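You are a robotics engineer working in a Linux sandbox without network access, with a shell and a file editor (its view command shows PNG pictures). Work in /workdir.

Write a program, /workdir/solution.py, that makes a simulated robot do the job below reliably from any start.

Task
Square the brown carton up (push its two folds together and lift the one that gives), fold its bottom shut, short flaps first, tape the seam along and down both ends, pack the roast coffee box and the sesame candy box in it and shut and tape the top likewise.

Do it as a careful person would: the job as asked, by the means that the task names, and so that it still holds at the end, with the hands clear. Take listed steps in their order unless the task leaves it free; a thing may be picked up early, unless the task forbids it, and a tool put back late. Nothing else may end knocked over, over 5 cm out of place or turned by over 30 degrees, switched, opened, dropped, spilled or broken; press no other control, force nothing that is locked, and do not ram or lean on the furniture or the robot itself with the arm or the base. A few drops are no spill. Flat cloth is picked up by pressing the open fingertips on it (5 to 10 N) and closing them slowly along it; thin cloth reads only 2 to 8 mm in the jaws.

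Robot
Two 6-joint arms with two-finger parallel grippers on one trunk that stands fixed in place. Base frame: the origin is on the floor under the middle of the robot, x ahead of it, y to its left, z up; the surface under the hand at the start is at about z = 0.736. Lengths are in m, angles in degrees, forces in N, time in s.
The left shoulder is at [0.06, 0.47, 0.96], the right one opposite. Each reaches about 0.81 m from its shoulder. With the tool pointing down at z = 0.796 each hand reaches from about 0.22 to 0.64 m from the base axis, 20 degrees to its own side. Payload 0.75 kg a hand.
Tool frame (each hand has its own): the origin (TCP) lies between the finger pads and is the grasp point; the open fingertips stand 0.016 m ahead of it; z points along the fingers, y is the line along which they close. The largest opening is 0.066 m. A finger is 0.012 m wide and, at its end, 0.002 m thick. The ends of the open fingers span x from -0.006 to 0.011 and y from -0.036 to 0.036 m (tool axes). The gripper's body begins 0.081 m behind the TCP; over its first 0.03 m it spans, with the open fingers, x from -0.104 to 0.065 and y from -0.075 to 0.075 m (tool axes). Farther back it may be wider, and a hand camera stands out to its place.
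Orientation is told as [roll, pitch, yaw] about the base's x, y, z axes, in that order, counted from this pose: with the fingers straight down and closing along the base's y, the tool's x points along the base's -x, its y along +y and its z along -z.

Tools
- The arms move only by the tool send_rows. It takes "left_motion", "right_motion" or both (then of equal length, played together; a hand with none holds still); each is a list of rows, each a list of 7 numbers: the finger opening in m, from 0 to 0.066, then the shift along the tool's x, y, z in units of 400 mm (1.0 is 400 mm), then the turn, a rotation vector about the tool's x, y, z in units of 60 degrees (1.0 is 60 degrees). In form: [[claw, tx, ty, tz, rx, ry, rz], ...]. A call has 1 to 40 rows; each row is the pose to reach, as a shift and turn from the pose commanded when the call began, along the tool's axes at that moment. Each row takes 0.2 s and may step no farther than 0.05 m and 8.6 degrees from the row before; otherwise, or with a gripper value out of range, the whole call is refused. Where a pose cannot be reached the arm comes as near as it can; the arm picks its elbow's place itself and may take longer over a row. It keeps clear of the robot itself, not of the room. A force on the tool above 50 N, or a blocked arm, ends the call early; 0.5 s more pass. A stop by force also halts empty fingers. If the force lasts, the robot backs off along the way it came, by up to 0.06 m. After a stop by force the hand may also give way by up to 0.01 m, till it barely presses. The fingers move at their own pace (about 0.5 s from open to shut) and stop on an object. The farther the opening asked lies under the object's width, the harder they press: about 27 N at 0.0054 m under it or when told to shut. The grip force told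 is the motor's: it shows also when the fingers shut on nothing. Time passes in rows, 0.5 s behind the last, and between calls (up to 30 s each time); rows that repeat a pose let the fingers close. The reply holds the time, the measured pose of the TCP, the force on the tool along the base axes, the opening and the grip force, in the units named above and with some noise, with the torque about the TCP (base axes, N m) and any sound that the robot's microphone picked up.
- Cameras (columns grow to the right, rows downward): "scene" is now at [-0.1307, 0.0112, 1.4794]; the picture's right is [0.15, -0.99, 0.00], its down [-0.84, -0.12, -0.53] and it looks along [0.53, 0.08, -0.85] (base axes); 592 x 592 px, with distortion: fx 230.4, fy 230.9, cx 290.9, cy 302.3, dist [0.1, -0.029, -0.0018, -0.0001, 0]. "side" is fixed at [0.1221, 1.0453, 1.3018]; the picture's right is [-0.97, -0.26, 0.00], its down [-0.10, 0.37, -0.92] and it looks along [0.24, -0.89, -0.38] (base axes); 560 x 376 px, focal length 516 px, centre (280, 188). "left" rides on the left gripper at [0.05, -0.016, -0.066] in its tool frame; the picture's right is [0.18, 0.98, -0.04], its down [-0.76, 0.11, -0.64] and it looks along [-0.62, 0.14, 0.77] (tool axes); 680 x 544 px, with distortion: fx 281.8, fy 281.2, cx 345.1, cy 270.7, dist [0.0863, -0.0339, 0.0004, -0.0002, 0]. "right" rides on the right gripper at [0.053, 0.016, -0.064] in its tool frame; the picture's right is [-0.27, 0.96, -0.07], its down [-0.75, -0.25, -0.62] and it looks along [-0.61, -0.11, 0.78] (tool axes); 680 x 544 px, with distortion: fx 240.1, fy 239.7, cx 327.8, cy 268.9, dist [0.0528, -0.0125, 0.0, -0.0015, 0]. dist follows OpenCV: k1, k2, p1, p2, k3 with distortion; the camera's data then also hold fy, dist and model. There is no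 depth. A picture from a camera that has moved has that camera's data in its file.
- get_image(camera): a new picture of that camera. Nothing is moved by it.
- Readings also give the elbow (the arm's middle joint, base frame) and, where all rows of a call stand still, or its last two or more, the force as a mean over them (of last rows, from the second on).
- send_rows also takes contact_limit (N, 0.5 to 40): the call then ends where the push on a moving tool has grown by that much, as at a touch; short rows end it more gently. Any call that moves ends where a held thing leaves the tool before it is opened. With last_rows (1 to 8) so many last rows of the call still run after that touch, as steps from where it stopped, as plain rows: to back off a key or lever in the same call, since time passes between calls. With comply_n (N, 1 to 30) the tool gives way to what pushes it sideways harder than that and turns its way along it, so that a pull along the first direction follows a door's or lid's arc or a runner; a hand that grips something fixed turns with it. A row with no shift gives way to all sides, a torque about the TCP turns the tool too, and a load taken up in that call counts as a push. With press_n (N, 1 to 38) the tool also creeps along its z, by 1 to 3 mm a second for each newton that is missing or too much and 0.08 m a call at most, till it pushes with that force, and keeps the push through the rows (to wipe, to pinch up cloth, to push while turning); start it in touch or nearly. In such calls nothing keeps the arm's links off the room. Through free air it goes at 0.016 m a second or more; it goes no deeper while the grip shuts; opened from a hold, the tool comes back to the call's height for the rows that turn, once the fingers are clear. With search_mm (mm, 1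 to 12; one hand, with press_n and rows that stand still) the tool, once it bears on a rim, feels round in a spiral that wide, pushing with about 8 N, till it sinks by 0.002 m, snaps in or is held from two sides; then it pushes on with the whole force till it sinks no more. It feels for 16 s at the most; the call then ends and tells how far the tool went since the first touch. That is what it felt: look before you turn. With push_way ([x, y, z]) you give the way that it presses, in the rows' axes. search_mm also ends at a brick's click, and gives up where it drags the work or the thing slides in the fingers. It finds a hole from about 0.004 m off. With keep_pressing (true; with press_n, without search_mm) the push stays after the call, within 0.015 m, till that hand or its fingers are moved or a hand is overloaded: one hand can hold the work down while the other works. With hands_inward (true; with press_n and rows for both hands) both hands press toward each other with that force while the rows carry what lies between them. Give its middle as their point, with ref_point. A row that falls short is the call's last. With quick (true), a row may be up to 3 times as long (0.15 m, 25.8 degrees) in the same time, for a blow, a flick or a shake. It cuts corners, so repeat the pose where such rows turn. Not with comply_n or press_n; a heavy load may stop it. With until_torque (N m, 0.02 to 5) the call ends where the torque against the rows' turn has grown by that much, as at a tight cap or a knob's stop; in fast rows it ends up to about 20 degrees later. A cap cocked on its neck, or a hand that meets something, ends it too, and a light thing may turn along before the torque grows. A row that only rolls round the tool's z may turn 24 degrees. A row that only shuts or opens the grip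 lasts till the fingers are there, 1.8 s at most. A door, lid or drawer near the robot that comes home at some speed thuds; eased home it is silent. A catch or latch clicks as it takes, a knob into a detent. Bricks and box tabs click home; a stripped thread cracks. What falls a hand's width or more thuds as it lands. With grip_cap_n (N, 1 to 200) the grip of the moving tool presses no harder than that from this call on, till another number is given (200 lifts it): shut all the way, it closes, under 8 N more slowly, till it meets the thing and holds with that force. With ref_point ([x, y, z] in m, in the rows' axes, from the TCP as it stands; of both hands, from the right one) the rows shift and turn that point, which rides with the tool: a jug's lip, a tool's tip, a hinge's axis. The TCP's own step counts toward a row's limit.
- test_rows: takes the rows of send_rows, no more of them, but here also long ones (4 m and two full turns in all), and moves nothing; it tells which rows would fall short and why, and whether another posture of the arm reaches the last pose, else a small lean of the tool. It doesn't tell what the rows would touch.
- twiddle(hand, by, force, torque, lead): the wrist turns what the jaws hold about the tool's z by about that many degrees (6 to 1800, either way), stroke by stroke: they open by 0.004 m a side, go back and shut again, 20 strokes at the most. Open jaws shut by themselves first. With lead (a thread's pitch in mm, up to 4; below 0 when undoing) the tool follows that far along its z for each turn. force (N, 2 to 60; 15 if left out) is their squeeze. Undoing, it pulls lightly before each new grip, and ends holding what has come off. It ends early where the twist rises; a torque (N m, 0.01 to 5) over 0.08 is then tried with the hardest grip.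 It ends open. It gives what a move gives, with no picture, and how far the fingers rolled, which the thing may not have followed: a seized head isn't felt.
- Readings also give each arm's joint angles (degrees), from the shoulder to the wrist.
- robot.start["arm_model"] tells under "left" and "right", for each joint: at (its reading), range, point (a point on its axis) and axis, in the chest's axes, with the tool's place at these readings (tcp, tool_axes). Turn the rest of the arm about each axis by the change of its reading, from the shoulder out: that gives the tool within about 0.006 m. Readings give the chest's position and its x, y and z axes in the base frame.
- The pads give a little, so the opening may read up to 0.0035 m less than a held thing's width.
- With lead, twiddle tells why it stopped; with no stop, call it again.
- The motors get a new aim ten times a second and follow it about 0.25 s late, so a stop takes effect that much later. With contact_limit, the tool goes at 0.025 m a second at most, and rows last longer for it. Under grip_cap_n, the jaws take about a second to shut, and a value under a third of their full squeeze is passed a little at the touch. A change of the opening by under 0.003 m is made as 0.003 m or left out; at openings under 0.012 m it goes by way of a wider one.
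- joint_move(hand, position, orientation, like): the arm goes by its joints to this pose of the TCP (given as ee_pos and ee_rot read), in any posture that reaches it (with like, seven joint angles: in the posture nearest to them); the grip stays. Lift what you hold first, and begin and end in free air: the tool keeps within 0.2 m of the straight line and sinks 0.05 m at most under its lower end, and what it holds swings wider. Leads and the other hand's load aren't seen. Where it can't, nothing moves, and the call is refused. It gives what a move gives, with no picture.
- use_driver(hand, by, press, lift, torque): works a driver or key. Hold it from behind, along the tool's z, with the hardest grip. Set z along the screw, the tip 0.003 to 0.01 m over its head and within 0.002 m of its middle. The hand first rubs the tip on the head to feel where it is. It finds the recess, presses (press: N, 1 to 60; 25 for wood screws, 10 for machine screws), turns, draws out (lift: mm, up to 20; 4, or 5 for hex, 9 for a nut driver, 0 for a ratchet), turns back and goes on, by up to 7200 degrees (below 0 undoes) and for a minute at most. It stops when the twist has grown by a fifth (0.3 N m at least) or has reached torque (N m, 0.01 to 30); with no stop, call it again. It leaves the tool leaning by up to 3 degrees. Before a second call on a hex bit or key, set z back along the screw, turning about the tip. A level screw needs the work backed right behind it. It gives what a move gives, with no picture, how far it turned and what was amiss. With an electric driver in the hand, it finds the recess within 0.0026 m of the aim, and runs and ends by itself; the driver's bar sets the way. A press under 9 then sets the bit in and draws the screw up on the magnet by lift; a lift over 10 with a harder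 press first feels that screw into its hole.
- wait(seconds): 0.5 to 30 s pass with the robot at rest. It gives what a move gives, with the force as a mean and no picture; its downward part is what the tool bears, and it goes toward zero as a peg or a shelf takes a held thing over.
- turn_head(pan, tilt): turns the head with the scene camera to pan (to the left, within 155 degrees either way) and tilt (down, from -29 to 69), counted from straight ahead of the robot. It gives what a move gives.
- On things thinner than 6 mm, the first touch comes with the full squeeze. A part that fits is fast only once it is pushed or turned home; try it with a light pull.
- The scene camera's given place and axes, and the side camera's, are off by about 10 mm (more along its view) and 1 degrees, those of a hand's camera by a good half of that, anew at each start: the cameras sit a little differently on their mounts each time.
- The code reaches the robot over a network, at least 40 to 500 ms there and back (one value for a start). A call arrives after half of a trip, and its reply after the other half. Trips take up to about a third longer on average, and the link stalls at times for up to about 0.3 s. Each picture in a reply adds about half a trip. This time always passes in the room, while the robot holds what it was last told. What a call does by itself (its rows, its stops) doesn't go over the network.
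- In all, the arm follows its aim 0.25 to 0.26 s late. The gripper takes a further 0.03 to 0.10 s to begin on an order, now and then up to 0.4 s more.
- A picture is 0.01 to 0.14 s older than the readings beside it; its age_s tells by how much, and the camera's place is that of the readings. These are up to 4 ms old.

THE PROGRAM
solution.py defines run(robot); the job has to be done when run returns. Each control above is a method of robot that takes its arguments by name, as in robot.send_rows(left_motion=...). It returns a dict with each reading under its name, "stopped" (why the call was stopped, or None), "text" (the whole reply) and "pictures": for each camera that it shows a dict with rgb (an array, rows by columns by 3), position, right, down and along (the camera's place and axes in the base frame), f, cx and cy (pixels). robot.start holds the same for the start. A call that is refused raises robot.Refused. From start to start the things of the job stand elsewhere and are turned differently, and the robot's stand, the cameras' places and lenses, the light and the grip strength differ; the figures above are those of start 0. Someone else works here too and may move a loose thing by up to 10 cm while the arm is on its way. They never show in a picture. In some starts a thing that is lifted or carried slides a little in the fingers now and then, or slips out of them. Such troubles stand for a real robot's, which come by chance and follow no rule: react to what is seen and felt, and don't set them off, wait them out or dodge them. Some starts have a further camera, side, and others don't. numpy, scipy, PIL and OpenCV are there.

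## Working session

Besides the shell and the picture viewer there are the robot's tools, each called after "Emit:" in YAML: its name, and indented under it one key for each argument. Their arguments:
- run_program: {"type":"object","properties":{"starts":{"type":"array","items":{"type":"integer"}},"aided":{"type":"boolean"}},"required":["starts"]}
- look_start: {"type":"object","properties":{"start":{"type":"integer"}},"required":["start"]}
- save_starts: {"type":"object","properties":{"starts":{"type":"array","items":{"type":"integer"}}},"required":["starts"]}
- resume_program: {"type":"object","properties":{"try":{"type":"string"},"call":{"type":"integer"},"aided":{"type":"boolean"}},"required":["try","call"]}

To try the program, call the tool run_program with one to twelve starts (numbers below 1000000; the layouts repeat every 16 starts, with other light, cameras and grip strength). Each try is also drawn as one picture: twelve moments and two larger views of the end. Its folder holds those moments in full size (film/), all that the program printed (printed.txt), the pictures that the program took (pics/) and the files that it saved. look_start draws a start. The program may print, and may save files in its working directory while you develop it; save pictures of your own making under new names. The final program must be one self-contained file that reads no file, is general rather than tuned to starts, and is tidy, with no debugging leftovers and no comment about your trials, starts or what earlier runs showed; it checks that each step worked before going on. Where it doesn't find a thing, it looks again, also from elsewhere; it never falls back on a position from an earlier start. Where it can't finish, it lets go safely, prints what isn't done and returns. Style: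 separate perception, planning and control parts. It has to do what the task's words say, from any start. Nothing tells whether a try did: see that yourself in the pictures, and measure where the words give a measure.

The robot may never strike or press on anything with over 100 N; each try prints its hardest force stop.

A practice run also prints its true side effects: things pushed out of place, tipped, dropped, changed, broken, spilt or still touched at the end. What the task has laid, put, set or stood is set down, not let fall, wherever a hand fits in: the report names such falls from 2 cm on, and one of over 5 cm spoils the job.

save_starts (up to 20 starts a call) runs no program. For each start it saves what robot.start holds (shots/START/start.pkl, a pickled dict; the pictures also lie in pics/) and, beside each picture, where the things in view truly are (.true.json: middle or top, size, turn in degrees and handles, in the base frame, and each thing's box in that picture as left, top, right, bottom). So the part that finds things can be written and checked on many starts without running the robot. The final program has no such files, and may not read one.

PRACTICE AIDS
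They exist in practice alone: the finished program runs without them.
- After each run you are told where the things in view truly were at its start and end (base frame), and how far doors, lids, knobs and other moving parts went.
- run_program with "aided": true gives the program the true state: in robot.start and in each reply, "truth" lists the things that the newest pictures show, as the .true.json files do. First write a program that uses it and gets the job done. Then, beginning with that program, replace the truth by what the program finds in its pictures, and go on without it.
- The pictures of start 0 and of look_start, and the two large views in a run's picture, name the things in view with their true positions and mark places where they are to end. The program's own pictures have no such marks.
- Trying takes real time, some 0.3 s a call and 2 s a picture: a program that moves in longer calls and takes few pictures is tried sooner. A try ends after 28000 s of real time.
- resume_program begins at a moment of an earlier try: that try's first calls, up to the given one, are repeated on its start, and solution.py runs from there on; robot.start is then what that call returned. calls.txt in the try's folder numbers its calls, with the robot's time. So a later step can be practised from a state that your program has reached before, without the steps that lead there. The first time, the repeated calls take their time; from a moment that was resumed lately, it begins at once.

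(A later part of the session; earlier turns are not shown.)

Emit:
run_program:
  starts: [212,213,214,215,216,217,218,219,220,221,222,223]

```text
start 212: the program ran to its end; ended at 1231 s after 691 calls; force stops 0; side effects: none; picture: runs/112_start212/film.png
truly, at the start (base frame, m): brown carton middle [0.535, -0.14, 0.744], turned -99.0 degrees; roast coffee box middle [0.572, 0.075, 0.771], turned 53.0 degrees; brown carton inside top [0.491, -0.133, 0.821], turned -99.0 degrees; sesame candy box middle [0.411, 0.188, 0.761], turned -169.0 degrees; brown carton back bottom flap middle [0.424, -0.274, 0.754], turned to 0.0 degrees (shut 90.0, open 0.0); brown carton front bottom flap middle [0.447, -0.126, 0.744], turned to 0.0 degrees (shut 90.0, open 0.0); brown carton left bottom flap middle [0.457, -0.092, 0.751], turned to 0.0 degrees (shut 90.0, open 0.0); brown carton right bottom flap middle [0.422, -0.309, 0.747], turned to -0.0 degrees (shut 90.0, open 0.0); brown carton back wall middle [0.512, -0.288, 0.754], turned to 178.0 degrees (shut 90.0, open 0.0); brown carton left wall middle [0.541, -0.105, 0.751], turned to 2.0 degrees (shut 90.0, open 0.0); yellow lantern pane middle [0.598, 0.924, 0.805], turned -96.0 degrees; brown carton back top flap middle [0.599, -0.302, 0.754], turned to 0.0 degrees (shut 90.0, open 0.0); red tape gun middle [0.46, -0.447, 0.772], turned -39.0 degrees; brown carton left top flap middle [0.625, -0.119, 0.751], turned to 0.0 degrees (shut 90.0, open 0.0); brown carton front top flap middle [0.623, -0.154, 0.744], turned to 0.0 degrees (shut 90.0, open 0.0); red lantern pane middle [0.657, 0.918, 0.805], turned -96.0 degrees
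truly, at the end (base frame, m): brown carton middle [0.354, -0.127, 0.795], turned 156.0 degrees; roast coffee box middle [0.33, -0.027, 0.778], turned 67.0 degrees; brown carton inside top [0.385, -0.057, 0.751], turned 156.0 degrees; sesame candy box middle [0.401, -0.06, 0.767], turned 67.0 degrees; red tape gun middle [0.463, -0.445, 0.772], turned -42.0 degrees
truly, parts that move: brown carton back bottom flap turns from 90 (shut) to 0 (open) degrees: 0 at the start, -25.7 to 90.7 on the way, 90 at the end; brown carton front bottom flap turns from 90 (shut) to 0 (open) degrees: 0 at the start, -83.1 to 90.3 on the way, 90 at the end; brown carton left bottom flap turns from 90 (shut) to 0 (open) degrees: 0 at the start, -5.4 to 100.1 on the way, 89.7 at the end; brown carton right bottom flap turns from 90 (shut) to 0 (open) degrees: -0 at the start, -0.8 to 104.7 on the way, 89.7 at the end; brown carton back wall turns from 90 (shut) to 0 (open) degrees: 178 at the start, 45 to 178 on the way, 91.2 at the end; brown carton left wall turns from 90 (shut) to 0 (open) degrees: 2 at the start, 2 to 135 on the way, 88.8 at the end; brown carton back top flap turns from 90 (shut) to 0 (open) degrees: 0 at the start, -26.1 to 90.7 on the way, 90.3 at the end; brown carton left top flap turns from 90 (shut) to 0 (open) degrees: 0 at the start, 0 to 105.3 on the way, 90 at the end
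The carton is packed, shut and taped.

start 213: the program ran to its end; ended at 989 s after 646 calls; force stops 0; side effects: none; picture: runs/112_start213/film.png
truly, at the start (base frame, m): roast coffee box middle [0.331, 0.27, 0.776], turned -89.0 degrees; brown carton inside top [0.403, -0.06, 0.824], turned -125.0 degrees; sesame candy box middle [0.546, 0.15, 0.766], turned -33.0 degrees; brown carton back bottom flap middle [0.281, -0.157, 0.757], turned to 0.0 degrees (shut 90.0, open 0.0); brown carton front bottom flap middle [0.367, -0.035, 0.748], turned to 0.0 degrees (shut 90.0, open 0.0); brown carton back wall middle [0.354, -0.208, 0.757], turned to 178.0 degrees (shut 90.0, open 0.0); brown carton left bottom flap middle [0.391, -0.008, 0.754], turned to 0.0 degrees (shut 90.0, open 0.0); brown carton left wall middle [0.46, -0.057, 0.754], turned to 2.0 degrees (shut 90.0, open 0.0); brown carton back top flap middle [0.426, -0.259, 0.757], turned to 0.0 degrees (shut 90.0, open 0.0); brown carton front top flap middle [0.513, -0.137, 0.748], turned to 0.0 degrees (shut 90.0, open 0.0); brown carton left top flap middle [0.53, -0.106, 0.754], turned to 0.0 degrees (shut 90.0, open 0.0); red tape gun middle [0.414, -0.434, 0.775], turned -5.0 degrees; red lantern pane middle [0.598, 1.017, 0.803], turned -94.0 degrees
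truly, at the end (base frame, m): brown carton middle [0.356, -0.134, 0.798], turned 154.0 degrees; roast coffee box middle [0.336, -0.042, 0.783], turned -113.0 degrees; brown carton inside top [0.389, -0.065, 0.754], turned 154.0 degrees; sesame candy box middle [0.412, -0.075, 0.772], turned -115.0 degrees; red tape gun middle [0.424, -0.435, 0.775], turned -9.0 degrees
truly, parts that move: brown carton back bottom flap turns from 90 (shut) to 0 (open) degrees: 0 at the start, -23.5 to 90.6 on the way, 90 at the end; brown carton front bottom flap turns from 90 (shut) to 0 (open) degrees: 0 at the start, -81.5 to 90.3 on the way, 90 at the end; brown carton back wall turns from 90 (shut) to 0 (open) degrees: 178 at the start, 45 to 178 on the way, 91.4 at the end; brown carton left bottom flap turns from 90 (shut) to 0 (open) degrees: 0 at the start, -5.1 to 101.6 on the way, 89.7 at the end; brown carton left wall turns from 90 (shut) to 0 (open) degrees: 2 at the start, 2 to 135 on the way, 88.6 at the end; brown carton back top flap turns from 90 (shut) to 0 (open) degrees: 0 at the start, -24.4 to 90.7 on the way, 90.3 at the end; brown carton front top flap turns from 90 (shut) to 0 (open) degrees: 0 at the start, -82.5 to 90.3 on the way, 90.2 at the end; brown carton left top flap turns from 90 (shut) to 0 (open) degrees: 0 at the start, -1.4 to 104.1 on the way, 90 at the end
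The carton is packed, shut and taped.

start 214: the program ran to its end; ended at 813 s after 476 calls; force stops 0; side effects: none; picture: runs/112_start214/film.png
truly, at the start (base frame, m): roast coffee box middle [0.357, 0.103, 0.76], turned 47.0 degrees; brown carton inside top [0.457, -0.152, 0.81], turned -107.0 degrees; sesame candy box middle [0.501, 0.174, 0.751], turned -91.0 degrees; brown carton back bottom flap middle [0.371, -0.282, 0.742], turned to 0.0 degrees (shut 90.0, open 0.0); brown carton front bottom flap middle [0.415, -0.139, 0.733], turned to 0.0 degrees (shut 90.0, open 0.0); brown carton left bottom flap middle [0.429, -0.107, 0.739], turned to 0.0 degrees (shut 90.0, open 0.0); brown carton back wall middle [0.456, -0.309, 0.742], turned to 178.0 degrees (shut 90.0, open 0.0); brown carton left wall middle [0.51, -0.132, 0.739], turned to 2.0 degrees (shut 90.0, open 0.0); brown carton back top flap middle [0.541, -0.335, 0.742], turned to 0.0 degrees (shut 90.0, open 0.0); brown carton front top flap middle [0.585, -0.191, 0.733], turned to 0.0 degrees (shut 90.0, open 0.0); brown carton left top flap middle [0.591, -0.157, 0.739], turned to 0.0 degrees (shut 90.0, open 0.0)
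truly, at the end (base frame, m): brown carton middle [0.28, -0.099, 0.858], turned -21.0 degrees; roast coffee box middle [0.545, 0.45, 0.76], turned 178.0 degrees; brown carton inside top [0.307, -0.027, 0.902], turned -21.0 degrees; sesame candy box middle [0.363, 0.374, 0.751], turned -17.0 degrees; red tape gun middle [0.517, -0.545, 0.76], turned -9.0 degrees
truly, parts that move: brown carton back bottom flap turns from 90 (shut) to 0 (open) degrees: 0 at the start, -24.8 to 90.7 on the way, 52.8 at the end; brown carton front bottom flap turns from 90 (shut) to 0 (open) degrees: 0 at the start, -83.8 to 90.3 on the way, 52.8 at the end; brown carton left bottom flap turns from 90 (shut) to 0 (open) degrees: 0 at the start, -4.9 to 101.7 on the way, 88.7 at the end; brown carton back wall turns from 90 (shut) to 0 (open) degrees: 178 at the start, 45 to 178 on the way, 92.5 at the end; brown carton left wall turns from 90 (shut) to 0 (open) degrees: 2 at the start, 2 to 135 on the way, 87.5 at the end; brown carton back top flap turns from 90 (shut) to 0 (open) degrees: 0 at the start, -0.4 to 2.1 on the way, -0.1 at the end; brown carton front top flap turns from 90 (shut) to 0 (open) degrees: 0 at the start, -0.6 to 2.2 on the way, 0.8 at the end; brown carton left top flap turns from 90 (shut) to 0 (open) degrees: 0 at the start, 0 to 0 on the way, -0 at the end
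Trying again, because the tape does not take
Trying again, because the tape does not take
Trying again, because the tape does not take
Giving up, because the tape does not take. Not done: tape the bottom; turn the carton over; spread its top flaps; pack the roast coffee box; pack the sesame candy box; fold the top shut; tape the top; put the tape gun back.

start 215: the program ran to its end; ended at 1234 s after 690 calls; force stops 0; side effects: none; picture: runs/112_start215/film.png
truly, at the start (base frame, m): roast coffee box middle [0.41, 0.041, 0.774], turned -62.0 degrees; brown carton inside top [0.361, -0.193, 0.821], turned -79.0 degrees; sesame candy box middle [0.589, -0.058, 0.764], turned -98.0 degrees; brown carton back wall middle [0.433, -0.332, 0.753], turned to 178.0 degrees (shut 90.0, open 0.0); brown carton back bottom flap middle [0.346, -0.348, 0.753], turned to 0.0 degrees (shut 90.0, open 0.0); brown carton front bottom flap middle [0.318, -0.201, 0.744], turned to 0.0 degrees (shut 90.0, open 0.0); brown carton left bottom flap middle [0.315, -0.166, 0.751], turned to 0.0 degrees (shut 90.0, open 0.0); brown carton left wall middle [0.398, -0.15, 0.751], turned to 2.0 degrees (shut 90.0, open 0.0); brown carton back top flap middle [0.52, -0.315, 0.753], turned to 0.0 degrees (shut 90.0, open 0.0); brown carton front top flap middle [0.492, -0.168, 0.744], turned to 0.0 degrees (shut 90.0, open 0.0); brown carton left top flap middle [0.482, -0.134, 0.751], turned to 0.0 degrees (shut 90.0, open 0.0); yellow lantern pane middle [0.533, 0.854, 0.799], turned -91.0 degrees; red lantern pane middle [0.587, 0.853, 0.799], turned -91.0 degrees; green lantern pane middle [0.637, 0.852, 0.799], turned -91.0 degrees; red lantern pane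 middle [0.531, 0.948, 0.799], turned -91.0 degrees; pine pane holder middle [0.586, 0.9, 0.754], turned -91.0 degrees
truly, at the end (base frame, m): brown carton middle [0.377, -0.142, 0.795], turned 154.0 degrees; roast coffee box middle [0.37, -0.045, 0.781], turned -118.0 degrees; brown carton inside top [0.411, -0.073, 0.75], turned 154.0 degrees; sesame candy box middle [0.449, -0.089, 0.771], turned -115.0 degrees; red tape gun middle [0.482, -0.61, 0.771], turned -49.0 degrees
truly, parts that move: brown carton back wall turns from 90 (shut) to 0 (open) degrees: 178 at the start, 45 to 178 on the way, 92 at the end; brown carton back bottom flap turns from 90 (shut) to 0 (open) degrees: 0 at the start, -21.8 to 90.7 on the way, 90 at the end; brown carton front bottom flap turns from 90 (shut) to 0 (open) degrees: 0 at the start, -82.5 to 90.3 on the way, 90 at the end; brown carton left bottom flap turns from 90 (shut) to 0 (open) degrees: 0 at the start, -4.7 to 99.4 on the way, 89.7 at the end; brown carton left wall turns from 90 (shut) to 0 (open) degrees: 2 at the start, 2 to 135 on the way, 88 at the end; brown carton back top flap turns from 90 (shut) to 0 (open) degrees: 0 at the start, -25.3 to 90.5 on the way, 90.3 at the end; brown carton front top flap turns from 90 (shut) to 0 (open) degrees: 0 at the start, -81.8 to 90.3 on the way, 90.3 at the end; brown carton left top flap turns from 90 (shut) to 0 (open) degrees: 0 at the start, -0.8 to 102.6 on the way, 90 at the end
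The carton is packed, shut and taped.

start 216: the program ran to its end; ended at 1121 s after 701 calls; force stops 0; side effects: none; picture: runs/112_start216/film.png
truly, at the start (base frame, m): brown carton middle [0.355, -0.161, 0.733], turned -106.0 degrees; roast coffee box middle [0.484, 0.013, 0.759], turned -1.0 degrees; brown carton inside top [0.312, -0.149, 0.809], turned -106.0 degrees; sesame candy box middle [0.359, 0.098, 0.75], turned 5.0 degrees; brown carton back top flap middle [0.399, -0.329, 0.742], turned to 0.0 degrees (shut 90.0, open 0.0); brown carton back wall middle [0.313, -0.305, 0.742], turned to 178.0 degrees (shut 90.0, open 0.0); red tape gun middle [0.355, -0.547, 0.76], turned 5.0 degrees; carton leaflet middle [0.701, -0.285, 0.864], turned -92.0 degrees; brown carton front top flap middle [0.44, -0.185, 0.733], turned to 0.0 degrees (shut 90.0, open 0.0); brown carton left bottom flap middle [0.283, -0.104, 0.739], turned to 0.0 degrees (shut 90.0, open 0.0); brown carton left wall middle [0.364, -0.127, 0.739], turned to 2.0 degrees (shut 90.0, open 0.0); brown carton left top flap middle [0.446, -0.15, 0.739], turned to 0.0 degrees (shut 90.0, open 0.0); brown carton front bottom flap middle [0.269, -0.136, 0.733], turned to 0.0 degrees (shut 90.0, open 0.0); brown carton back bottom flap middle [0.228, -0.281, 0.742], turned to 0.0 degrees (shut 90.0, open 0.0)
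truly, at the end (base frame, m): brown carton middle [0.356, -0.137, 0.783], turned 156.0 degrees; roast coffee box middle [0.326, -0.037, 0.766], turned -113.0 degrees; brown carton inside top [0.387, -0.067, 0.739], turned 156.0 degrees; sesame candy box middle [0.408, -0.067, 0.755], turned -113.0 degrees; red tape gun middle [0.355, -0.543, 0.76], turned 5.0 degrees
truly, parts that move: brown carton back top flap turns from 90 (shut) to 0 (open) degrees: 0 at the start, -26.3 to 90.5 on the way, 90.3 at the end; brown carton back wall turns from 90 (shut) to 0 (open) degrees: 178 at the start, 45 to 178 on the way, 92.6 at the end; brown carton front top flap turns from 90 (shut) to 0 (open) degrees: 0 at the start, -83.2 to 90.3 on the way, 90.3 at the end; brown carton left bottom flap turns from 90 (shut) to 0 (open) degrees: 0 at the start, -5 to 101.1 on the way, 89.7 at the end; brown carton left wall turns from 90 (shut) to 0 (open) degrees: 2 at the start, 2 to 135 on the way, 87.4 at the end; brown carton left top flap turns from 90 (shut) to 0 (open) degrees: 0 at the start, -0.4 to 103 on the way, 90 at the end; brown carton front bottom flap turns from 90 (shut) to 0 (open) degrees: 0 at the start, -83.3 to 90.3 on the way, 90 at the end; brown carton back bottom flap turns from 90 (shut) to 0 (open) degrees: 0 at the start, -25.3 to 90.6 on the way, 90 at the end
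The carton is packed, shut and taped.

start 217: the program ran to its end; ended at 1187 s after 673 calls; force stops 0; side effects: none; picture: runs/112_start217/film.png
truly, at the start (base frame, m): brown carton middle [0.375, -0.104, 0.739], turned -29.0 degrees; roast coffee box middle [0.578, 0.057, 0.766], turned 120.0 degrees; brown carton inside top [0.353, -0.143, 0.816], turned -29.0 degrees; sesame candy box middle [0.268, 0.178, 0.757], turned -150.0 degrees; brown carton left top flap middle [0.385, -0.012, 0.746], turned to 0.0 degrees (shut 90.0, open 0.0); brown carton front top flap middle [0.418, -0.026, 0.739], turned to 0.0 degrees (shut 90.0, open 0.0); brown carton left wall middle [0.344, -0.087, 0.746], turned to 2.0 degrees (shut 90.0, open 0.0); brown carton left bottom flap middle [0.303, -0.161, 0.746], turned to 0.0 degrees (shut 90.0, open 0.0); brown carton front bottom flap middle [0.332, -0.182, 0.739], turned to 0.0 degrees (shut 90.0, open 0.0); brown carton back bottom flap middle [0.464, -0.254, 0.749], turned to 0.0 degrees (shut 90.0, open 0.0); brown carton back wall middle [0.506, -0.176, 0.749], turned to 178.0 degrees (shut 90.0, open 0.0); brown carton back top flap middle [0.549, -0.098, 0.749], turned to 0.0 degrees (shut 90.0, open 0.0); red tape gun middle [0.465, -0.517, 0.767], turned 56.0 degrees
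truly, at the end (base frame, m): brown carton middle [0.357, -0.146, 0.79], turned 149.0 degrees; roast coffee box middle [0.339, -0.046, 0.773], turned 60.0 degrees; brown carton inside top [0.396, -0.08, 0.745], turned 149.0 degrees; sesame candy box middle [0.41, -0.08, 0.762], turned -119.0 degrees; red tape gun middle [0.468, -0.52, 0.767], turned 54.0 degrees
truly, parts that move: brown carton left top flap turns from 90 (shut) to 0 (open) degrees: 0 at the start, -0.6 to 104.4 on the way, 90 at the end; brown carton front top flap turns from 90 (shut) to 0 (open) degrees: 0 at the start, -82.7 to 90.3 on the way, 90.3 at the end; brown carton left wall turns from 90 (shut) to 0 (open) degrees: 2 at the start, 2 to 135 on the way, 87.4 at the end; brown carton left bottom flap turns from 90 (shut) to 0 (open) degrees: 0 at the start, -4.8 to 104.7 on the way, 89.7 at the end; brown carton front bottom flap turns from 90 (shut) to 0 (open) degrees: 0 at the start, -83.5 to 90.3 on the way, 90 at the end; brown carton back bottom flap turns from 90 (shut) to 0 (open) degrees: 0 at the start, -25.6 to 90.6 on the way, 90 at the end; brown carton back wall turns from 90 (shut) to 0 (open) degrees: 178 at the start, 45 to 178 on the way, 92.6 at the end; brown carton back top flap turns from 90 (shut) to 0 (open) degrees: 0 at the start, -26.4 to 90.5 on the way, 90.3 at the end
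The carton is packed, shut and taped.

start 218: the program ran to its end; ended at 1264 s after 612 calls; force stops 0; side effects: none; picture: runs/112_start218/film.png
truly, at the start (base frame, m): brown carton middle [0.313, 0.001, 0.746], turned -93.0 degrees; roast coffee box middle [0.466, 0.203, 0.773], turned -127.0 degrees; brown carton inside top [0.269, 0.003, 0.823], turned -93.0 degrees; sesame candy box middle [0.344, 0.19, 0.764], turned -109.0 degrees; brown carton front top flap middle [0.402, -0.004, 0.746], turned to 0.0 degrees (shut 90.0, open 0.0); brown carton left wall middle [0.315, 0.036, 0.753], turned to 2.0 degrees (shut 90.0, open 0.0); brown carton left top flap middle [0.4, 0.032, 0.753], turned to 0.0 degrees (shut 90.0, open 0.0); brown carton back wall middle [0.306, -0.149, 0.756], turned to 178.0 degrees (shut 90.0, open 0.0); brown carton back top flap middle [0.395, -0.153, 0.756], turned to 0.0 degrees (shut 90.0, open 0.0); brown carton front bottom flap middle [0.225, 0.005, 0.746], turned to 0.0 degrees (shut 90.0, open 0.0); brown carton left bottom flap middle [0.23, 0.04, 0.753], turned to 0.0 degrees (shut 90.0, open 0.0); brown carton back bottom flap middle [0.217, -0.145, 0.756], turned to 0.0 degrees (shut 90.0, open 0.0); carton leaflet middle [0.656, -0.028, 0.877], turned -97.0 degrees
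truly, at the end (base frame, m): brown carton middle [0.363, -0.139, 0.797], turned 151.0 degrees; roast coffee box middle [0.345, -0.039, 0.781], turned 64.0 degrees; brown carton inside top [0.4, -0.071, 0.752], turned 151.0 degrees; sesame candy box middle [0.415, -0.074, 0.769], turned -118.0 degrees; red tape gun middle [0.504, -0.456, 0.774], turned -27.0 degrees
truly, parts that move: brown carton front top flap turns from 90 (shut) to 0 (open) degrees: 0 at the start, -83 to 90.3 on the way, 90.3 at the end; brown carton left wall turns from 90 (shut) to 0 (open) degrees: 2 at the start, 2 to 135 on the way, 87.5 at the end; brown carton left top flap turns from 90 (shut) to 0 (open) degrees: 0 at the start, -0.8 to 108 on the way, 90 at the end; brown carton back wall turns from 90 (shut) to 0 (open) degrees: 178 at the start, 45 to 178 on the way, 92.5 at the end; brown carton back top flap turns from 90 (shut) to 0 (open) degrees: 0 at the start, -26.7 to 90.5 on the way, 90.3 at the end; brown carton front bottom flap turns from 90 (shut) to 0 (open) degrees: 0 at the start, -83.1 to 90.3 on the way, 90 at the end; brown carton left bottom flap turns from 90 (shut) to 0 (open) degrees: 0 at the start, -4.9 to 105.7 on the way, 89.7 at the end; brown carton back bottom flap turns from 90 (shut) to 0 (open) degrees: 0 at the start, -25 to 90.7 on the way, 90 at the end
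The carton is packed, shut and taped.

start 219: the program ran to its end; ended at 1139 s after 677 calls; force stops 0; side effects: none; picture: runs/112_start219/film.png
truly, at the start (base frame, m): brown carton middle [0.49, -0.175, 0.734], turned -79.0 degrees; roast coffee box middle [0.435, 0.082, 0.763], turned 145.0 degrees; brown carton inside top [0.446, -0.183, 0.81], turned -79.0 degrees; sesame candy box middle [0.325, 0.111, 0.752], turned 56.0 degrees; brown carton left bottom flap middle [0.4, -0.156, 0.74], turned to 0.0 degrees (shut 90.0, open 0.0); brown carton front bottom flap middle [0.403, -0.191, 0.734], turned to 0.0 degrees (shut 90.0, open 0.0); brown carton back bottom flap middle [0.43, -0.338, 0.743], turned to 0.0 degrees (shut 90.0, open 0.0); brown carton left wall middle [0.483, -0.14, 0.74], turned to 2.0 degrees (shut 90.0, open 0.0); brown carton back wall middle [0.517, -0.322, 0.743], turned to 178.0 degrees (shut 90.0, open 0.0); brown carton left top flap middle [0.567, -0.124, 0.74], turned to 0.0 degrees (shut 90.0, open 0.0); brown carton front top flap middle [0.577, -0.158, 0.734], turned to 0.0 degrees (shut 90.0, open 0.0); brown carton back top flap middle [0.605, -0.306, 0.743], turned to 0.0 degrees (shut 90.0, open 0.0); red tape gun middle [0.512, -0.513, 0.761], turned -25.0 degrees
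truly, at the end (base frame, m): brown carton middle [0.366, -0.135, 0.784], turned 154.0 degrees; roast coffee box middle [0.332, -0.038, 0.77], turned 71.0 degrees; brown carton inside top [0.4, -0.066, 0.74], turned 154.0 degrees; sesame candy box middle [0.411, -0.065, 0.758], turned 65.0 degrees; red tape gun middle [0.512, -0.511, 0.761], turned -26.0 degrees
truly, parts that move: brown carton left bottom flap turns from 90 (shut) to 0 (open) degrees: 0 at the start, -5 to 104.8 on the way, 89.7 at the end; brown carton front bottom flap turns from 90 (shut) to 0 (open) degrees: 0 at the start, -82.5 to 90.3 on the way, 90 at the end; brown carton back bottom flap turns from 90 (shut) to 0 (open) degrees: 0 at the start, -25.2 to 90.7 on the way, 90 at the end; brown carton left wall turns from 90 (shut) to 0 (open) degrees: 2 at the start, 2 to 135 on the way, 87.4 at the end; brown carton back wall turns from 90 (shut) to 0 (open) degrees: 178 at the start, 45 to 178 on the way, 92.6 at the end; brown carton left top flap turns from 90 (shut) to 0 (open) degrees: 0 at the start, 0 to 103.6 on the way, 90 at the end; brown carton front top flap turns from 90 (shut) to 0 (open) degrees: 0 at the start, -83 to 90.3 on the way, 90.2 at the end; brown carton back top flap turns from 90 (shut) to 0 (open) degrees: 0 at the start, -25.5 to 90.6 on the way, 90.3 at the end
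Trying again, because the fingers missed the sesame candy box
The carton is packed, shut and taped.

start 220: the program ran to its end; ended at 1269 s after 728 calls; force stops 0; side effects: none; picture: runs/112_start220/film.png
truly, at the start (base frame, m): roast coffee box middle [0.406, 0.014, 0.776], turned 104.0 degrees; brown carton inside top [0.577, -0.158, 0.824], turned 177.0 degrees; sesame candy box middle [0.517, 0.035, 0.766], turned 172.0 degrees; yellow lantern pane middle [0.485, 0.833, 0.806], turned -89.0 degrees; red lantern pane middle [0.542, 0.834, 0.806], turned -89.0 degrees; brown carton right wall middle [0.39, -0.194, 0.75], turned to 2.0 degrees (shut 90.0, open 0.0); brown carton back wall middle [0.425, -0.196, 0.756], turned to 178.0 degrees (shut 90.0, open 0.0); brown carton right top flap middle [0.386, -0.279, 0.75], turned to -0.0 degrees (shut 90.0, open 0.0); brown carton back top flap middle [0.421, -0.284, 0.756], turned to 0.0 degrees (shut 90.0, open 0.0); green lantern pane middle [0.596, 0.835, 0.806], turned -89.0 degrees; brown carton right bottom flap middle [0.394, -0.109, 0.75], turned to -0.0 degrees (shut 90.0, open 0.0); brown carton back bottom flap middle [0.429, -0.107, 0.756], turned to 0.0 degrees (shut 90.0, open 0.0); red lantern pane middle [0.48, 0.933, 0.806], turned -89.0 degrees; pine pane holder middle [0.54, 0.884, 0.758], turned -89.0 degrees; green lantern pane middle [0.537, 0.934, 0.806], turned -89.0 degrees; yellow lantern pane middle [0.595, 0.935, 0.806], turned -89.0 degrees
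truly, at the end (base frame, m): brown carton middle [0.364, -0.151, 0.798], turned 151.0 degrees; roast coffee box middle [0.341, -0.042, 0.783], turned 65.0 degrees; brown carton inside top [0.4, -0.083, 0.753], turned 151.0 degrees; sesame candy box middle [0.41, -0.085, 0.771], turned 62.0 degrees; red tape gun middle [0.454, -0.622, 0.774], turned -29.0 degrees; yellow lantern pane middle [0.485, 0.833, 0.806], turned -89.0 degrees
truly, parts that move: brown carton right wall turns from 90 (shut) to 0 (open) degrees: 2 at the start, 2 to 135 on the way, 87.4 at the end; brown carton back wall turns from 90 (shut) to 0 (open) degrees: 178 at the start, 45 to 178 on the way, 92.6 at the end; brown carton right top flap turns from 90 (shut) to 0 (open) degrees: -0 at the start, -0 to 107.3 on the way, 90 at the end; brown carton back top flap turns from 90 (shut) to 0 (open) degrees: 0 at the start, -26.5 to 90.5 on the way, 90.3 at the end; brown carton right bottom flap turns from 90 (shut) to 0 (open) degrees: -0 at the start, -0.5 to 105.7 on the way, 89.7 at the end; brown carton back bottom flap turns from 90 (shut) to 0 (open) degrees: 0 at the start, -25.8 to 90.6 on the way, 90 at the end; brown carton front top flap turns from 90 (shut) to 0 (open) degrees: 0 at the start, -83.2 to 90.3 on the way, 90.3 at the end; brown carton front bottom flap turns from 90 (shut) to 0 (open) degrees: 0 at the start, -83.4 to 90.3 on the way, 90 at the end
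Trying again, because the fingers came down on something
The carton is packed, shut and taped.

start 221: the program ran to its end; ended at 1212 s after 610 calls; force stops 0; side effects: none; picture: runs/112_start221/film.png
truly, at the start (base frame, m): brown carton middle [0.439, 0.001, 0.751], turned -82.0 degrees; roast coffee box middle [0.279, 0.153, 0.779], turned -69.0 degrees; brown carton inside top [0.394, -0.005, 0.828], turned -82.0 degrees; sesame candy box middle [0.445, 0.181, 0.769], turned 12.0 degrees; brown carton back bottom flap middle [0.371, -0.16, 0.76], turned to 0.0 degrees (shut 90.0, open 0.0); brown carton front bottom flap middle [0.351, -0.011, 0.751], turned to 0.0 degrees (shut 90.0, open 0.0); brown carton left bottom flap middle [0.35, 0.024, 0.758], turned to 0.0 degrees (shut 90.0, open 0.0); brown carton left wall middle [0.434, 0.036, 0.758], turned to 2.0 degrees (shut 90.0, open 0.0); brown carton back wall middle [0.459, -0.148, 0.76], turned to 178.0 degrees (shut 90.0, open 0.0); brown carton left top flap middle [0.518, 0.047, 0.758], turned to 0.0 degrees (shut 90.0, open 0.0); brown carton front top flap middle [0.527, 0.013, 0.751], turned to 0.0 degrees (shut 90.0, open 0.0); brown carton back top flap middle [0.547, -0.135, 0.76], turned to 0.0 degrees (shut 90.0, open 0.0)
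truly, at the end (base frame, m): brown carton middle [0.351, -0.139, 0.802], turned 153.0 degrees; roast coffee box middle [0.328, -0.039, 0.786], turned -116.0 degrees; sesame candy box middle [0.4, -0.078, 0.775], turned -117.0 degrees; red tape gun middle [0.449, -0.441, 0.779], turned 42.0 degrees
truly, parts that move: brown carton back bottom flap turns from 90 (shut) to 0 (open) degrees: 0 at the start, -22.7 to 90.6 on the way, 90 at the end; brown carton front bottom flap turns from 90 (shut) to 0 (open) degrees: 0 at the start, -81.7 to 90.3 on the way, 90 at the end; brown carton left bottom flap turns from 90 (shut) to 0 (open) degrees: 0 at the start, -5 to 103.5 on the way, 89.7 at the end; brown carton left wall turns from 90 (shut) to 0 (open) degrees: 2 at the start, 2 to 135 on the way, 87.5 at the end; brown carton back wall turns from 90 (shut) to 0 (open) degrees: 178 at the start, 45 to 178 on the way, 92.5 at the end; brown carton left top flap turns from 90 (shut) to 0 (open) degrees: 0 at the start, -0.4 to 105.3 on the way, 90 at the end; brown carton front top flap turns from 90 (shut) to 0 (open) degrees: 0 at the start, -82.6 to 90.3 on the way, 90.3 at the end; brown carton back top flap turns from 90 (shut) to 0 (open) degrees: 0 at the start, -24.4 to 90.5 on the way, 90.3 at the end
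The carton is packed, shut and taped.

start 222: the program ran to its end; ended at 1149 s after 676 calls; force stops 0; side effects: none; picture: runs/112_start222/film.png
truly, at the start (base frame, m): brown carton middle [0.327, -0.134, 0.738], turned -95.0 degrees; roast coffee box middle [0.301, 0.06, 0.766], turned -4.0 degrees; brown carton inside top [0.282, -0.13, 0.814], turned -95.0 degrees; sesame candy box middle [0.468, -0.005, 0.756], turned -4.0 degrees; brown carton back top flap middle [0.402, -0.291, 0.747], turned to 0.0 degrees (shut 90.0, open 0.0); brown carton right top flap middle [0.395, -0.325, 0.74], turned to -0.0 degrees (shut 90.0, open 0.0); brown carton back wall middle [0.314, -0.283, 0.747], turned to 178.0 degrees (shut 90.0, open 0.0); brown carton right wall middle [0.311, -0.318, 0.74], turned to 2.0 degrees (shut 90.0, open 0.0); brown carton front top flap middle [0.415, -0.141, 0.738], turned to 0.0 degrees (shut 90.0, open 0.0); brown carton left top flap middle [0.415, -0.106, 0.744], turned to 0.0 degrees (shut 90.0, open 0.0); brown carton left wall middle [0.33, -0.099, 0.744], turned to 2.0 degrees (shut 90.0, open 0.0); brown carton left bottom flap middle [0.245, -0.091, 0.744], turned to 0.0 degrees (shut 90.0, open 0.0); brown carton back bottom flap middle [0.225, -0.275, 0.747], turned to 0.0 degrees (shut 90.0, open 0.0); brown carton right bottom flap middle [0.226, -0.31, 0.74], turned to -0.0 degrees (shut 90.0, open 0.0); brown carton front bottom flap middle [0.238, -0.126, 0.738], turned to 0.0 degrees (shut 90.0, open 0.0); red tape gun middle [0.432, -0.59, 0.765], turned -2.0 degrees
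truly, at the end (base frame, m): brown carton middle [0.355, -0.138, 0.788], turned 155.0 degrees; roast coffee box middle [0.334, -0.037, 0.773], turned -111.0 degrees; brown carton inside top [0.388, -0.068, 0.744], turned 155.0 degrees; sesame candy box middle [0.409, -0.073, 0.762], turned -115.0 degrees; red tape gun middle [0.429, -0.593, 0.765], turned -5.0 degrees; yellow lantern pane middle [0.443, 0.827, 0.796], turned -90.0 degrees; red lantern pane middle [0.5, 0.827, 0.796], turned -90.0 degrees
truly, parts that move: brown carton back top flap turns from 90 (shut) to 0 (open) degrees: 0 at the start, -24.9 to 90.5 on the way, 90.3 at the end; brown carton right top flap turns from 90 (shut) to 0 (open) degrees: -0 at the start, -0 to 105.4 on the way, 90 at the end; brown carton back wall turns from 90 (shut) to 0 (open) degrees: 178 at the start, 45 to 178 on the way, 92.3 at the end; brown carton right wall turns from 90 (shut) to 0 (open) degrees: 2 at the start, 2 to 135 on the way, 87.7 at the end; brown carton front top flap turns from 90 (shut) to 0 (open) degrees: 0 at the start, -82.5 to 90.3 on the way, 90.3 at the end; brown carton left top flap turns from 90 (shut) to 0 (open) degrees: 0 at the start, -0.4 to 101 on the way, 90 at the end; brown carton left wall turns from 90 (shut) to 0 (open) degrees: 2 at the start, 2 to 135 on the way, 87.7 at the end; brown carton left bottom flap turns from 90 (shut) to 0 (open) degrees: 0 at the start, -5.1 to 104.5 on the way, 89.7 at the end
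The carton is packed, shut and taped.

start 223: the program ran to its end; ended at 1051 s after 621 calls; force stops 0; side effects: none; picture: runs/112_start223/film.png
truly, at the start (base frame, m): brown carton middle [0.38, -0.029, 0.747], turned -83.0 degrees; roast coffee box middle [0.384, 0.143, 0.776], turned -139.0 degrees; brown carton inside top [0.335, -0.034, 0.824], turned -83.0 degrees; sesame candy box middle [0.259, 0.225, 0.766], turned 88.0 degrees; brown carton back bottom flap middle [0.309, -0.188, 0.756], turned to 0.0 degrees (shut 90.0, open 0.0); brown carton back wall middle [0.398, -0.177, 0.756], turned to 178.0 degrees (shut 90.0, open 0.0); brown carton front bottom flap middle [0.292, -0.039, 0.747], turned to 0.0 degrees (shut 90.0, open 0.0); brown carton left bottom flap middle [0.291, -0.004, 0.753], turned to 0.0 degrees (shut 90.0, open 0.0); brown carton left wall middle [0.376, 0.006, 0.753], turned to 2.0 degrees (shut 90.0, open 0.0); brown carton back top flap middle [0.486, -0.167, 0.756], turned to 0.0 degrees (shut 90.0, open 0.0); brown carton front top flap middle [0.468, -0.018, 0.747], turned to 0.0 degrees (shut 90.0, open 0.0); brown carton left top flap middle [0.46, 0.016, 0.753], turned to 0.0 degrees (shut 90.0, open 0.0); red tape gun middle [0.509, -0.432, 0.774], turned 60.0 degrees
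truly, at the end (base frame, m): brown carton middle [0.357, -0.132, 0.798], turned 155.0 degrees; roast coffee box middle [0.326, -0.035, 0.783], turned 68.0 degrees; brown carton inside top [0.389, -0.063, 0.753], turned 155.0 degrees; sesame candy box middle [0.399, -0.066, 0.771], turned 66.0 degrees; red tape gun middle [0.513, -0.433, 0.774], turned 58.0 degrees
truly, parts that move: brown carton back bottom flap turns from 90 (shut) to 0 (open) degrees: 0 at the start, -24.7 to 90.6 on the way, 90 at the end; brown carton back wall turns from 90 (shut) to 0 (open) degrees: 178 at the start, 45 to 178 on the way, 91.5 at the end; brown carton front bottom flap turns from 90 (shut) to 0 (open) degrees: 0 at the start, -83.3 to 90.3 on the way, 90 at the end; brown carton left bottom flap turns from 90 (shut) to 0 (open) degrees: 0 at the start, -5.2 to 104.3 on the way, 89.7 at the end; brown carton left wall turns from 90 (shut) to 0 (open) degrees: 2 at the start, 2 to 135 on the way, 88.5 at the end; brown carton back top flap turns from 90 (shut) to 0 (open) degrees: 0 at the start, -26.3 to 90.6 on the way, 90.3 at the end; brown carton front top flap turns from 90 (shut) to 0 (open) degrees: 0 at the start, -82.7 to 90.3 on the way, 90.3 at the end; brown carton left top flap turns from 90 (shut) to 0 (open) degrees: 0 at the start, 0 to 103.7 on the way, 90 at the end
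Trying again, because the fingers missed the sesame candy box
The carton is packed, shut and taped.
```

```bash
cd /workdir; ls src; cat dev/mk.sh; cat dev/harness.py; grep -n "    def " src/h_*.py | cut -c1-100 | awk '{printf "%s |", $0} END {print ""}' | sed 's/    def //g'; ls runs/112_start214/pics | grep png | sort -n | tr '\n' ' ' | sed 's/.png//g' | cut -c500-
```

```text
a_geometry.py
b_shapes.py
c_vision.py
d_calibration.py
e_planning.py
f_poses.py
g_control.py
h_job.py
#!/bin/bash
# usage: mk.sh "resume='056_start1/cal',last='room'"
cat > /workdir/solution.py <<EOT
import sys; sys.path.insert(0,'/workdir/dev')
from harness import *
def run(robot): go(robot,$1)
EOT
"""dev harness: runs Job steps with logging, pickles state at step boundaries"""
from lib import *
import lib,os,re,traceback
K=int(re.search(r'start(\d+)',os.getcwd()).group(1)) if 'start' in os.getcwd() else 0
G=dict(n=0,A=None,truth={},t=0,seen=0,reply=None); LOG=None
def log(*a,show=False):
    s=' '.join(str(x) for x in a); LOG.write(s+'\n'); LOG.flush()
    if show: print(s)
def where():
    return '<'.join(f'{f.name}:{f.lineno}' for f in [f for f in traceback.extract_stack() if '_job' in f.filename and f.name not in('<lambda>','attempt')][::-1][:3])
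class Proxy:
    def __init__(s,robot): s.r=robot; s.start=robot.start; s.Refused=robot.Refused
    def __getattr__(s,name):
        def f(**k):
            try: r=getattr(s.r,name)(**k)
            except s.r.Refused as e: G['n']+=REFUSED_COUNTS; log('REFUSED',name,where(),e,show=True); raise
            G['n']+=1; G['t']=r.get('time_s',G['t'])
            if name=='get_image':
                if k['camera']=='scene': G['truth']={}
                G['truth'].update({t['name']:t for t in r.get('truth') or []})
            else: G['reply']=r
            if r.get('stopped') or 'out of reach' in r['text']: log('STOP',G['n'],where(),' '.join(l for l in r['text'].split('\n') if not re.match('time_s|chest|head|(left|right)_(ee|ft|gr|el|fi|jo)|.*joints allow|stops so far',l))[:200],show=True); log('   q',r.get('left_joint angles'),r.get('right_joint angles'))
            if r.get('heard'): log('  heard',G['n'],r['heard'])
            return r
        return f
REFUSED_COUNTS=0
def mine(p): return apply(G['A'],p) if G['A'] is not None else np.array(p)
def align(base):
    T=G['truth']; t=T.get('brown carton')
    if not t: return
    c=np.array(t['centre'])-0.002*Z; yaw=t['yaw']; w=T.get('brown carton back wall')
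    if w: d=np.array(w['pivot'])-c; yaw=atan2(d[1],d[0])
    G['A']=base@inverse(placed((*c,yaw))); log('align',(base[:3,3]-c)*1e3,round(heading(G['A']),2))
def mm(v): return np.round(np.asarray(v)*1e3).astype(int)
def angles(): return ' '.join(''.join(w[0] for w in n.split()[2:])+f"={t['now']:.0f}" for n,t in sorted(G['truth'].items()) if 'now' in t)
def true_roller():
    J=G['J']; t=G['truth'].get('red tape gun')
    if not t or J.gun_grip is None: return ''
    r=J.right.pose@inverse(J.gun_grip); a,b=apply(r,(0,0,.029)),apply(r,(-.094,-.017,.029)); A,B=mine(t['centre']),mine(t['handles'][0])
    R=Rotation.align_vectors([A-B],[a-b])[0].as_matrix()
    return 'true'+str(mm(apply(inverse(J.carton.rim),A+R@(apply(r,ROLLER)-a))))
def compare(J,kind,r,a):
    T=G['truth']; dy=heading(G['A']) if G['A'] is not None else 0
    if kind=='see_flat':
        t=T.get('brown carton'); return [flat_shape(r)],f'{r[:3,3]} {heading(r):.1f}'+(f" err {mm(r[:3,3]+.002*Z-mine(t['centre']))} {wrap(heading(r)-t['yaw']-dy):.1f}" if t else '')
    if kind=='see_box':
        t=T.get(r.name); return [r.shape()],f'{r.name[:6]} {r.base[:3,3]} {heading(r.base):.0f}'+(f" err {mm(r.base[:3,3]+r.size[2]/2*Z-mine(t['centre']))} {wrap(heading(r.base)-t['yaw']-dy,180):.1f} size {mm(r.size-t['size'])}" if t else '')
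    if kind in('see_gun','see_held_gun'):
        if kind=='see_held_gun': r=J.right.pose@inverse(J.gun_grip)
        t=T.get('red tape gun'); s=f'{r[:3,3]} {heading(r):.0f}' if kind=='see_gun' else f'in hand {mm((J.gun_grip-GUN_GRIP)[:3,3])} {rotation_between(GUN_GRIP,J.gun_grip).round(1)}'
        return [gun_shape(r)],s+(f" err {mm(apply(r,(0,0,.029))-mine(t['centre']))} handle {mm(apply(r,(-.094,-.017,.029))-mine(t['handles'][0]))}" if t else '')
    S=r.shape(); C=np.array([s.mean(0) for s in S]); E=[]
    for n,t in T.items():
        if n.startswith('brown') and 'centre' in t and (n.endswith('wall') or n=='brown carton'): d=C[::3]-mine(t['centre']); E.append(str(mm(d[norm(d).argmin()])))
    return [S],f'{r.middle[:3,3]} h{heading(r.middle):.1f} tilt{acos(abs(r.middle[2,2])):.0f} c{r.corner:.0f} {np.round(r.upper).astype(int)} err {"".join(E)} | {angles()}'
def hook():
    lib.print=lambda *a:log(G['n'],*[str(x)[:90] for x in a],show=True)
    look=Sight.look
    def look2(s,*a): G['views']=v=look(s,*a); return v
    Sight.look=look2
    def wrap_see(cls,kind):
        f=getattr(cls,kind)
        def g(J,*a,**k):
            LAST.clear(); t0=time.process_time(); r=None
            try: r=f(J,*a,**k); shapes,s=compare(J,kind,r,a); return r
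            except Failure as e:
                shapes,s=compare(J,kind,a[0],a) if kind=='see_carton' else ([],''); s=f'FAILED ({e}) guess '+s; raise
            finally:
                if 's' in locals():
                    log(f"{G['n']} {kind} [{where()}] {s} sup {[round(x.support,2) for x in LAST]} {time.process_time()-t0:.1f}s",show=SHOW)
                    sheet([draw(v,shapes,3 if i==0 else 1,60) for i,v in enumerate(G['views'])],len(G['views']),520,460,f"v{G['n']:03d}_{kind[4:]}.png")
                    pickle.dump(dict(views=[slim(v) for v in G['views']],things=J.things(dict(see_box=a and a[0],see_gun='tape gun',see_held_gun='tape gun').get(kind,'carton')),args=[x for x in a if not isinstance(x,Arm)],k=k,bench=J.room.bench,room=J.room,truth=G['truth'],A=G['A'],result=r,tools=[x.pose for x in J.rig.arms]),open(f"v{G['n']:03d}_{kind[4:]}.pkl",'wb'))
        setattr(cls,kind,g)
    for kind in('see_flat','see_carton','see_box','see_gun','see_held_gun'): wrap_see(Job if kind in Job.__dict__ else Workshop,kind)
    bs=lib.find_packed
    def bs2(v,c,n): pickle.dump((slim(v),c),open(f"in{G['n']}.pkl",'wb')); log('share',n,[bs(v,c,m) for m in BOX_SIZES]); return bs(v,c,n)
    lib.find_packed=bs2
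    play=Rig.play
    def play2(R,tracks,**o):
        try: play(R,tracks,**o)
        finally:
            r=G['reply']
            with open('rec.pkl','ab') as fh:
                for a in tracks: pickle.dump(dict(n=G['n'],where=where(),arm=a.name,aim=a.aim_q,order=a.order_q,q=a.q,way=a.way,push=a.push,bias=a.bias,w=a.cargo.weight,grav=a.told.weight_torques(a.q),J=a.told.jacobian(a.q),F=np.r_[r[a.name+'_ft_force'],r[a.name+'_ft_torque']],stop=r['stopped'],track=np.array([p[0] for p in tracks[a]]),R=a.told.tool(a.q)[:3,:3],mid=a.cargo.middle,nose=a.cargo.nose),fh)
            log(f"  {G['n']} {G['t']:.0f}s [{where()}]",' | '.join(f"{a.name[0]} {mm(a.pose[:3,3])} lag{mm(a.lag)} F{np.round(r[a.name+'_ft_force']).astype(int)} g{a.gap*1e3:.1f}"+(f" nose{mm(apply(inverse(G['J'].carton.rim)@a.pose,a.cargo.nose))}" if a.cargo.weight>3 else '') for a in tracks))
        if any(w in where() for w in WATCH): R.picture('scene'); t=G['truth'].get('brown carton'); log('     ',t and (mm(mine(t['centre'])),t['yaw'],t['tilt']),angles(),true_roller())
    Rig.play=play2
    init=View.__init__
    def init2(v,p,c,w=None): v.src=(p,w); init(v,p,c,w)
    View.__init__=init2
def slim(v): return (v.src,v.camera,np.packbits(v.hidden))
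def fat(s):
    v=View(s[0][0],s[1],s[0][1]); v.hidden=np.unpackbits(s[2])[:v.hidden.size].reshape(v.hidden.shape); return v
def drop_at(fn,text,share,hand='left',skip=0):
    """test of recoveries: opens the fingers part way through the move made on the source line holding text"""
    src=open('/workdir/src/h_job.py').read().split('\n'); perform=Rig.perform; left=[skip+1]
    def p2(R,orders,**o):
        hit=any(f.name==fn and text in src[f.lineno-1] for f in traceback.extract_stack() if '_job' in f.filename)
        left[0]-=hit
        if not hit or left[0]: return perform(R,orders,**o)
        left[0]=-1; a=getattr(R,hand); n=max(1,int(share*len(orders[a]))); perform(R,{x:r[:n] for x,r in orders.items()})
        perform(R,{a:[(a.sent,OPEN)]*8}); log('DROPPED',G['n'],show=True); a.stay(); raise Stopped('dropped for a test')
    Rig.perform=p2
SHOW=False; WATCH=[]
def go(robot,resume=None,last=None,watch=(),show=False,extra=None):
    global LOG,SHOW
    LOG=open('log.txt','w'); SHOW=show; WATCH[:]=watch; hook(); P=Proxy(robot); done=None
    if resume:
        J,g,done=pickle.load(open(f'/workdir/runs/{resume}.pkl','rb')); G.update(g); J.rig.robot=P; J.__dict__.setdefault('packed',{}); J.fold_heights=cycle((.002,.004,0,.003)); J.__dict__.setdefault('calibrated_at',np.eye(4))
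        log('resumed dq',[np.abs(np.delete(robot.start[a.name+'_joint angles'],2)-a.q).max() for a in J.rig.arms] if 'left_ee_pos' in robot.start else '',show=True)
    else:
        J=Job(P); G['truth']={t['name']:t for t in robot.start.get('truth') or []}
    G['J']=J; steps=dev_steps(J); names=[n for n,_ in steps]
    for n,f in steps[names.index(done)+1 if done else 0:] if last!=done or not done else []:
        log('==',n)
        try: f()
        except Exception as e:
            log('FAIL',n,repr(e),G['n'],traceback.format_exc() if not isinstance(e,Failure) else [f.lineno for f in traceback.extract_tb(e.__traceback__) if '_job' in f.filename],show=True); return
        if G['A'] is None or n=='recal': align(J.flat)
        J.rig.wait(0.5); J.rig.robot=None; fh=J.__dict__.pop('fold_heights'); pickle.dump((J,{k:G[k] for k in('n','A','t')},n),open(f'{n}.pkl','wb')); J.rig.robot=P; J.fold_heights=fh
        log(f"done {n}: call {G['n']} t={G['t']:.0f}"); pass
        if n==last: break
    print('reached',n if 'n' in locals() else '',G['n'],G['t'])
    if extra: extra(J)
31:__init__(self, robot): |39:things(self, *but): |48:views_of(self, name, *arms): |51:glances(self, name, arms): |69:viewpoints(self, arm, target, nearest, count): |70:    is_free(q): |76:seek(self, name, find, arms): |82:see_flat(self, *arms): |87:see_carton(self, guess, spread, *arms, resting=True, or_else=()): |94:see_box(self, name, *arms): |98:see_gun(self, *arms): |102:map_room(self, view, bench): |105:survey(self, view, bench): |115:swing(self, arm, goal, grip=None): |122:    allowed(q): |125:    clearances(spheres): |135:travel(self, arm, *poses, grip=None): |141:peer(self, arm, eyes, target, up): |150:park(self, *arms): |158:__init__(self, robot): |166:calibrate(self): |197:calibrate_again(self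): |204:choose_places(self): |214:make_room(self): |216:    handiness(name): |227:grasps(self, arm, name, grips): |231:take_box(self, arm, name, grips): |253:release_box(self, arm): |259:put_box(self, arm, places): |262:    clear(q): |265:    reachable(base): |277:set_aside(self, name): |290:span(self): |293:slide_flat(self, goal, offset): |300:    at(stage, out, height, force=0): |304:    clamped(): |327:lay_out(self): |336:see_folds(self, *arms): |343:squeeze_folds(self, expected, corner): |354:    at(out, height, force=0, more=0): |379:lift_fold(self, base, corner): |391:open_up(self): |403:open_again(self, base, corner): |414:stand_up(self): |448:pinch(self, *arms): |454:take_flaps(self, spread, ways): |467:square_up(self): |472:    carry(*stages): |492:splay(self, place): |497:    way(side, angle): |501:    bend(*angles): |515:fold_short_flaps(self): |539:fold_long_flaps(self): |543:    way(carton): |576:fold(self): |583:grip_gun(self, grip): |596:release_gun(self, base): |604:drag_gun(self, goal): |618:slide_gun(self, goal): |632:lift_gun(self): |648:bring_gun(self): |656:hold_gun(self, grip): |661:see_held_gun(self): |666:return_gun(self): |676:restore_gun(self): |688:lay_strip(self): |693:    tool(along, height, tilt=0): |696:    roll(along, height, tilt, push): |699:    roller(): |755:hold_seam(self): |763:tape(self): |777:check_seal(self): |792:push_over_to_left(self): |803:turn_over(self): |808:    way(side): |828:lower_box(self, along): |833:    tool(along, height): |849:pack(self, name): |864:see_packed(self, name): |877:tidy_up(self): |884:clear_hand(self, arm): |901:let_go(self, *arms): |912:attempt(self, step, *arguments): |924:steps(self): |
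 218_scene 222_scene 224_scene 228_scene 229_left 230_right 247_scene 258_scene 264_scene 268_scene 269_left 270_right 281_scene 285_scene 286_left 287_right 299_scene 302_scene 303_right 338_scene 339_left 354_scene 377_scene 379_scene 382_scene 383_right 390_scene 393_scene 394_right 412_scene 415_scene 416_right 423_scene 427_scene 428_right 445_scene 448_scene 449_right 456_scene 460_scene 461_right 478_scene 481_scene 482_right 489_scene 493_scene 494_right 
```

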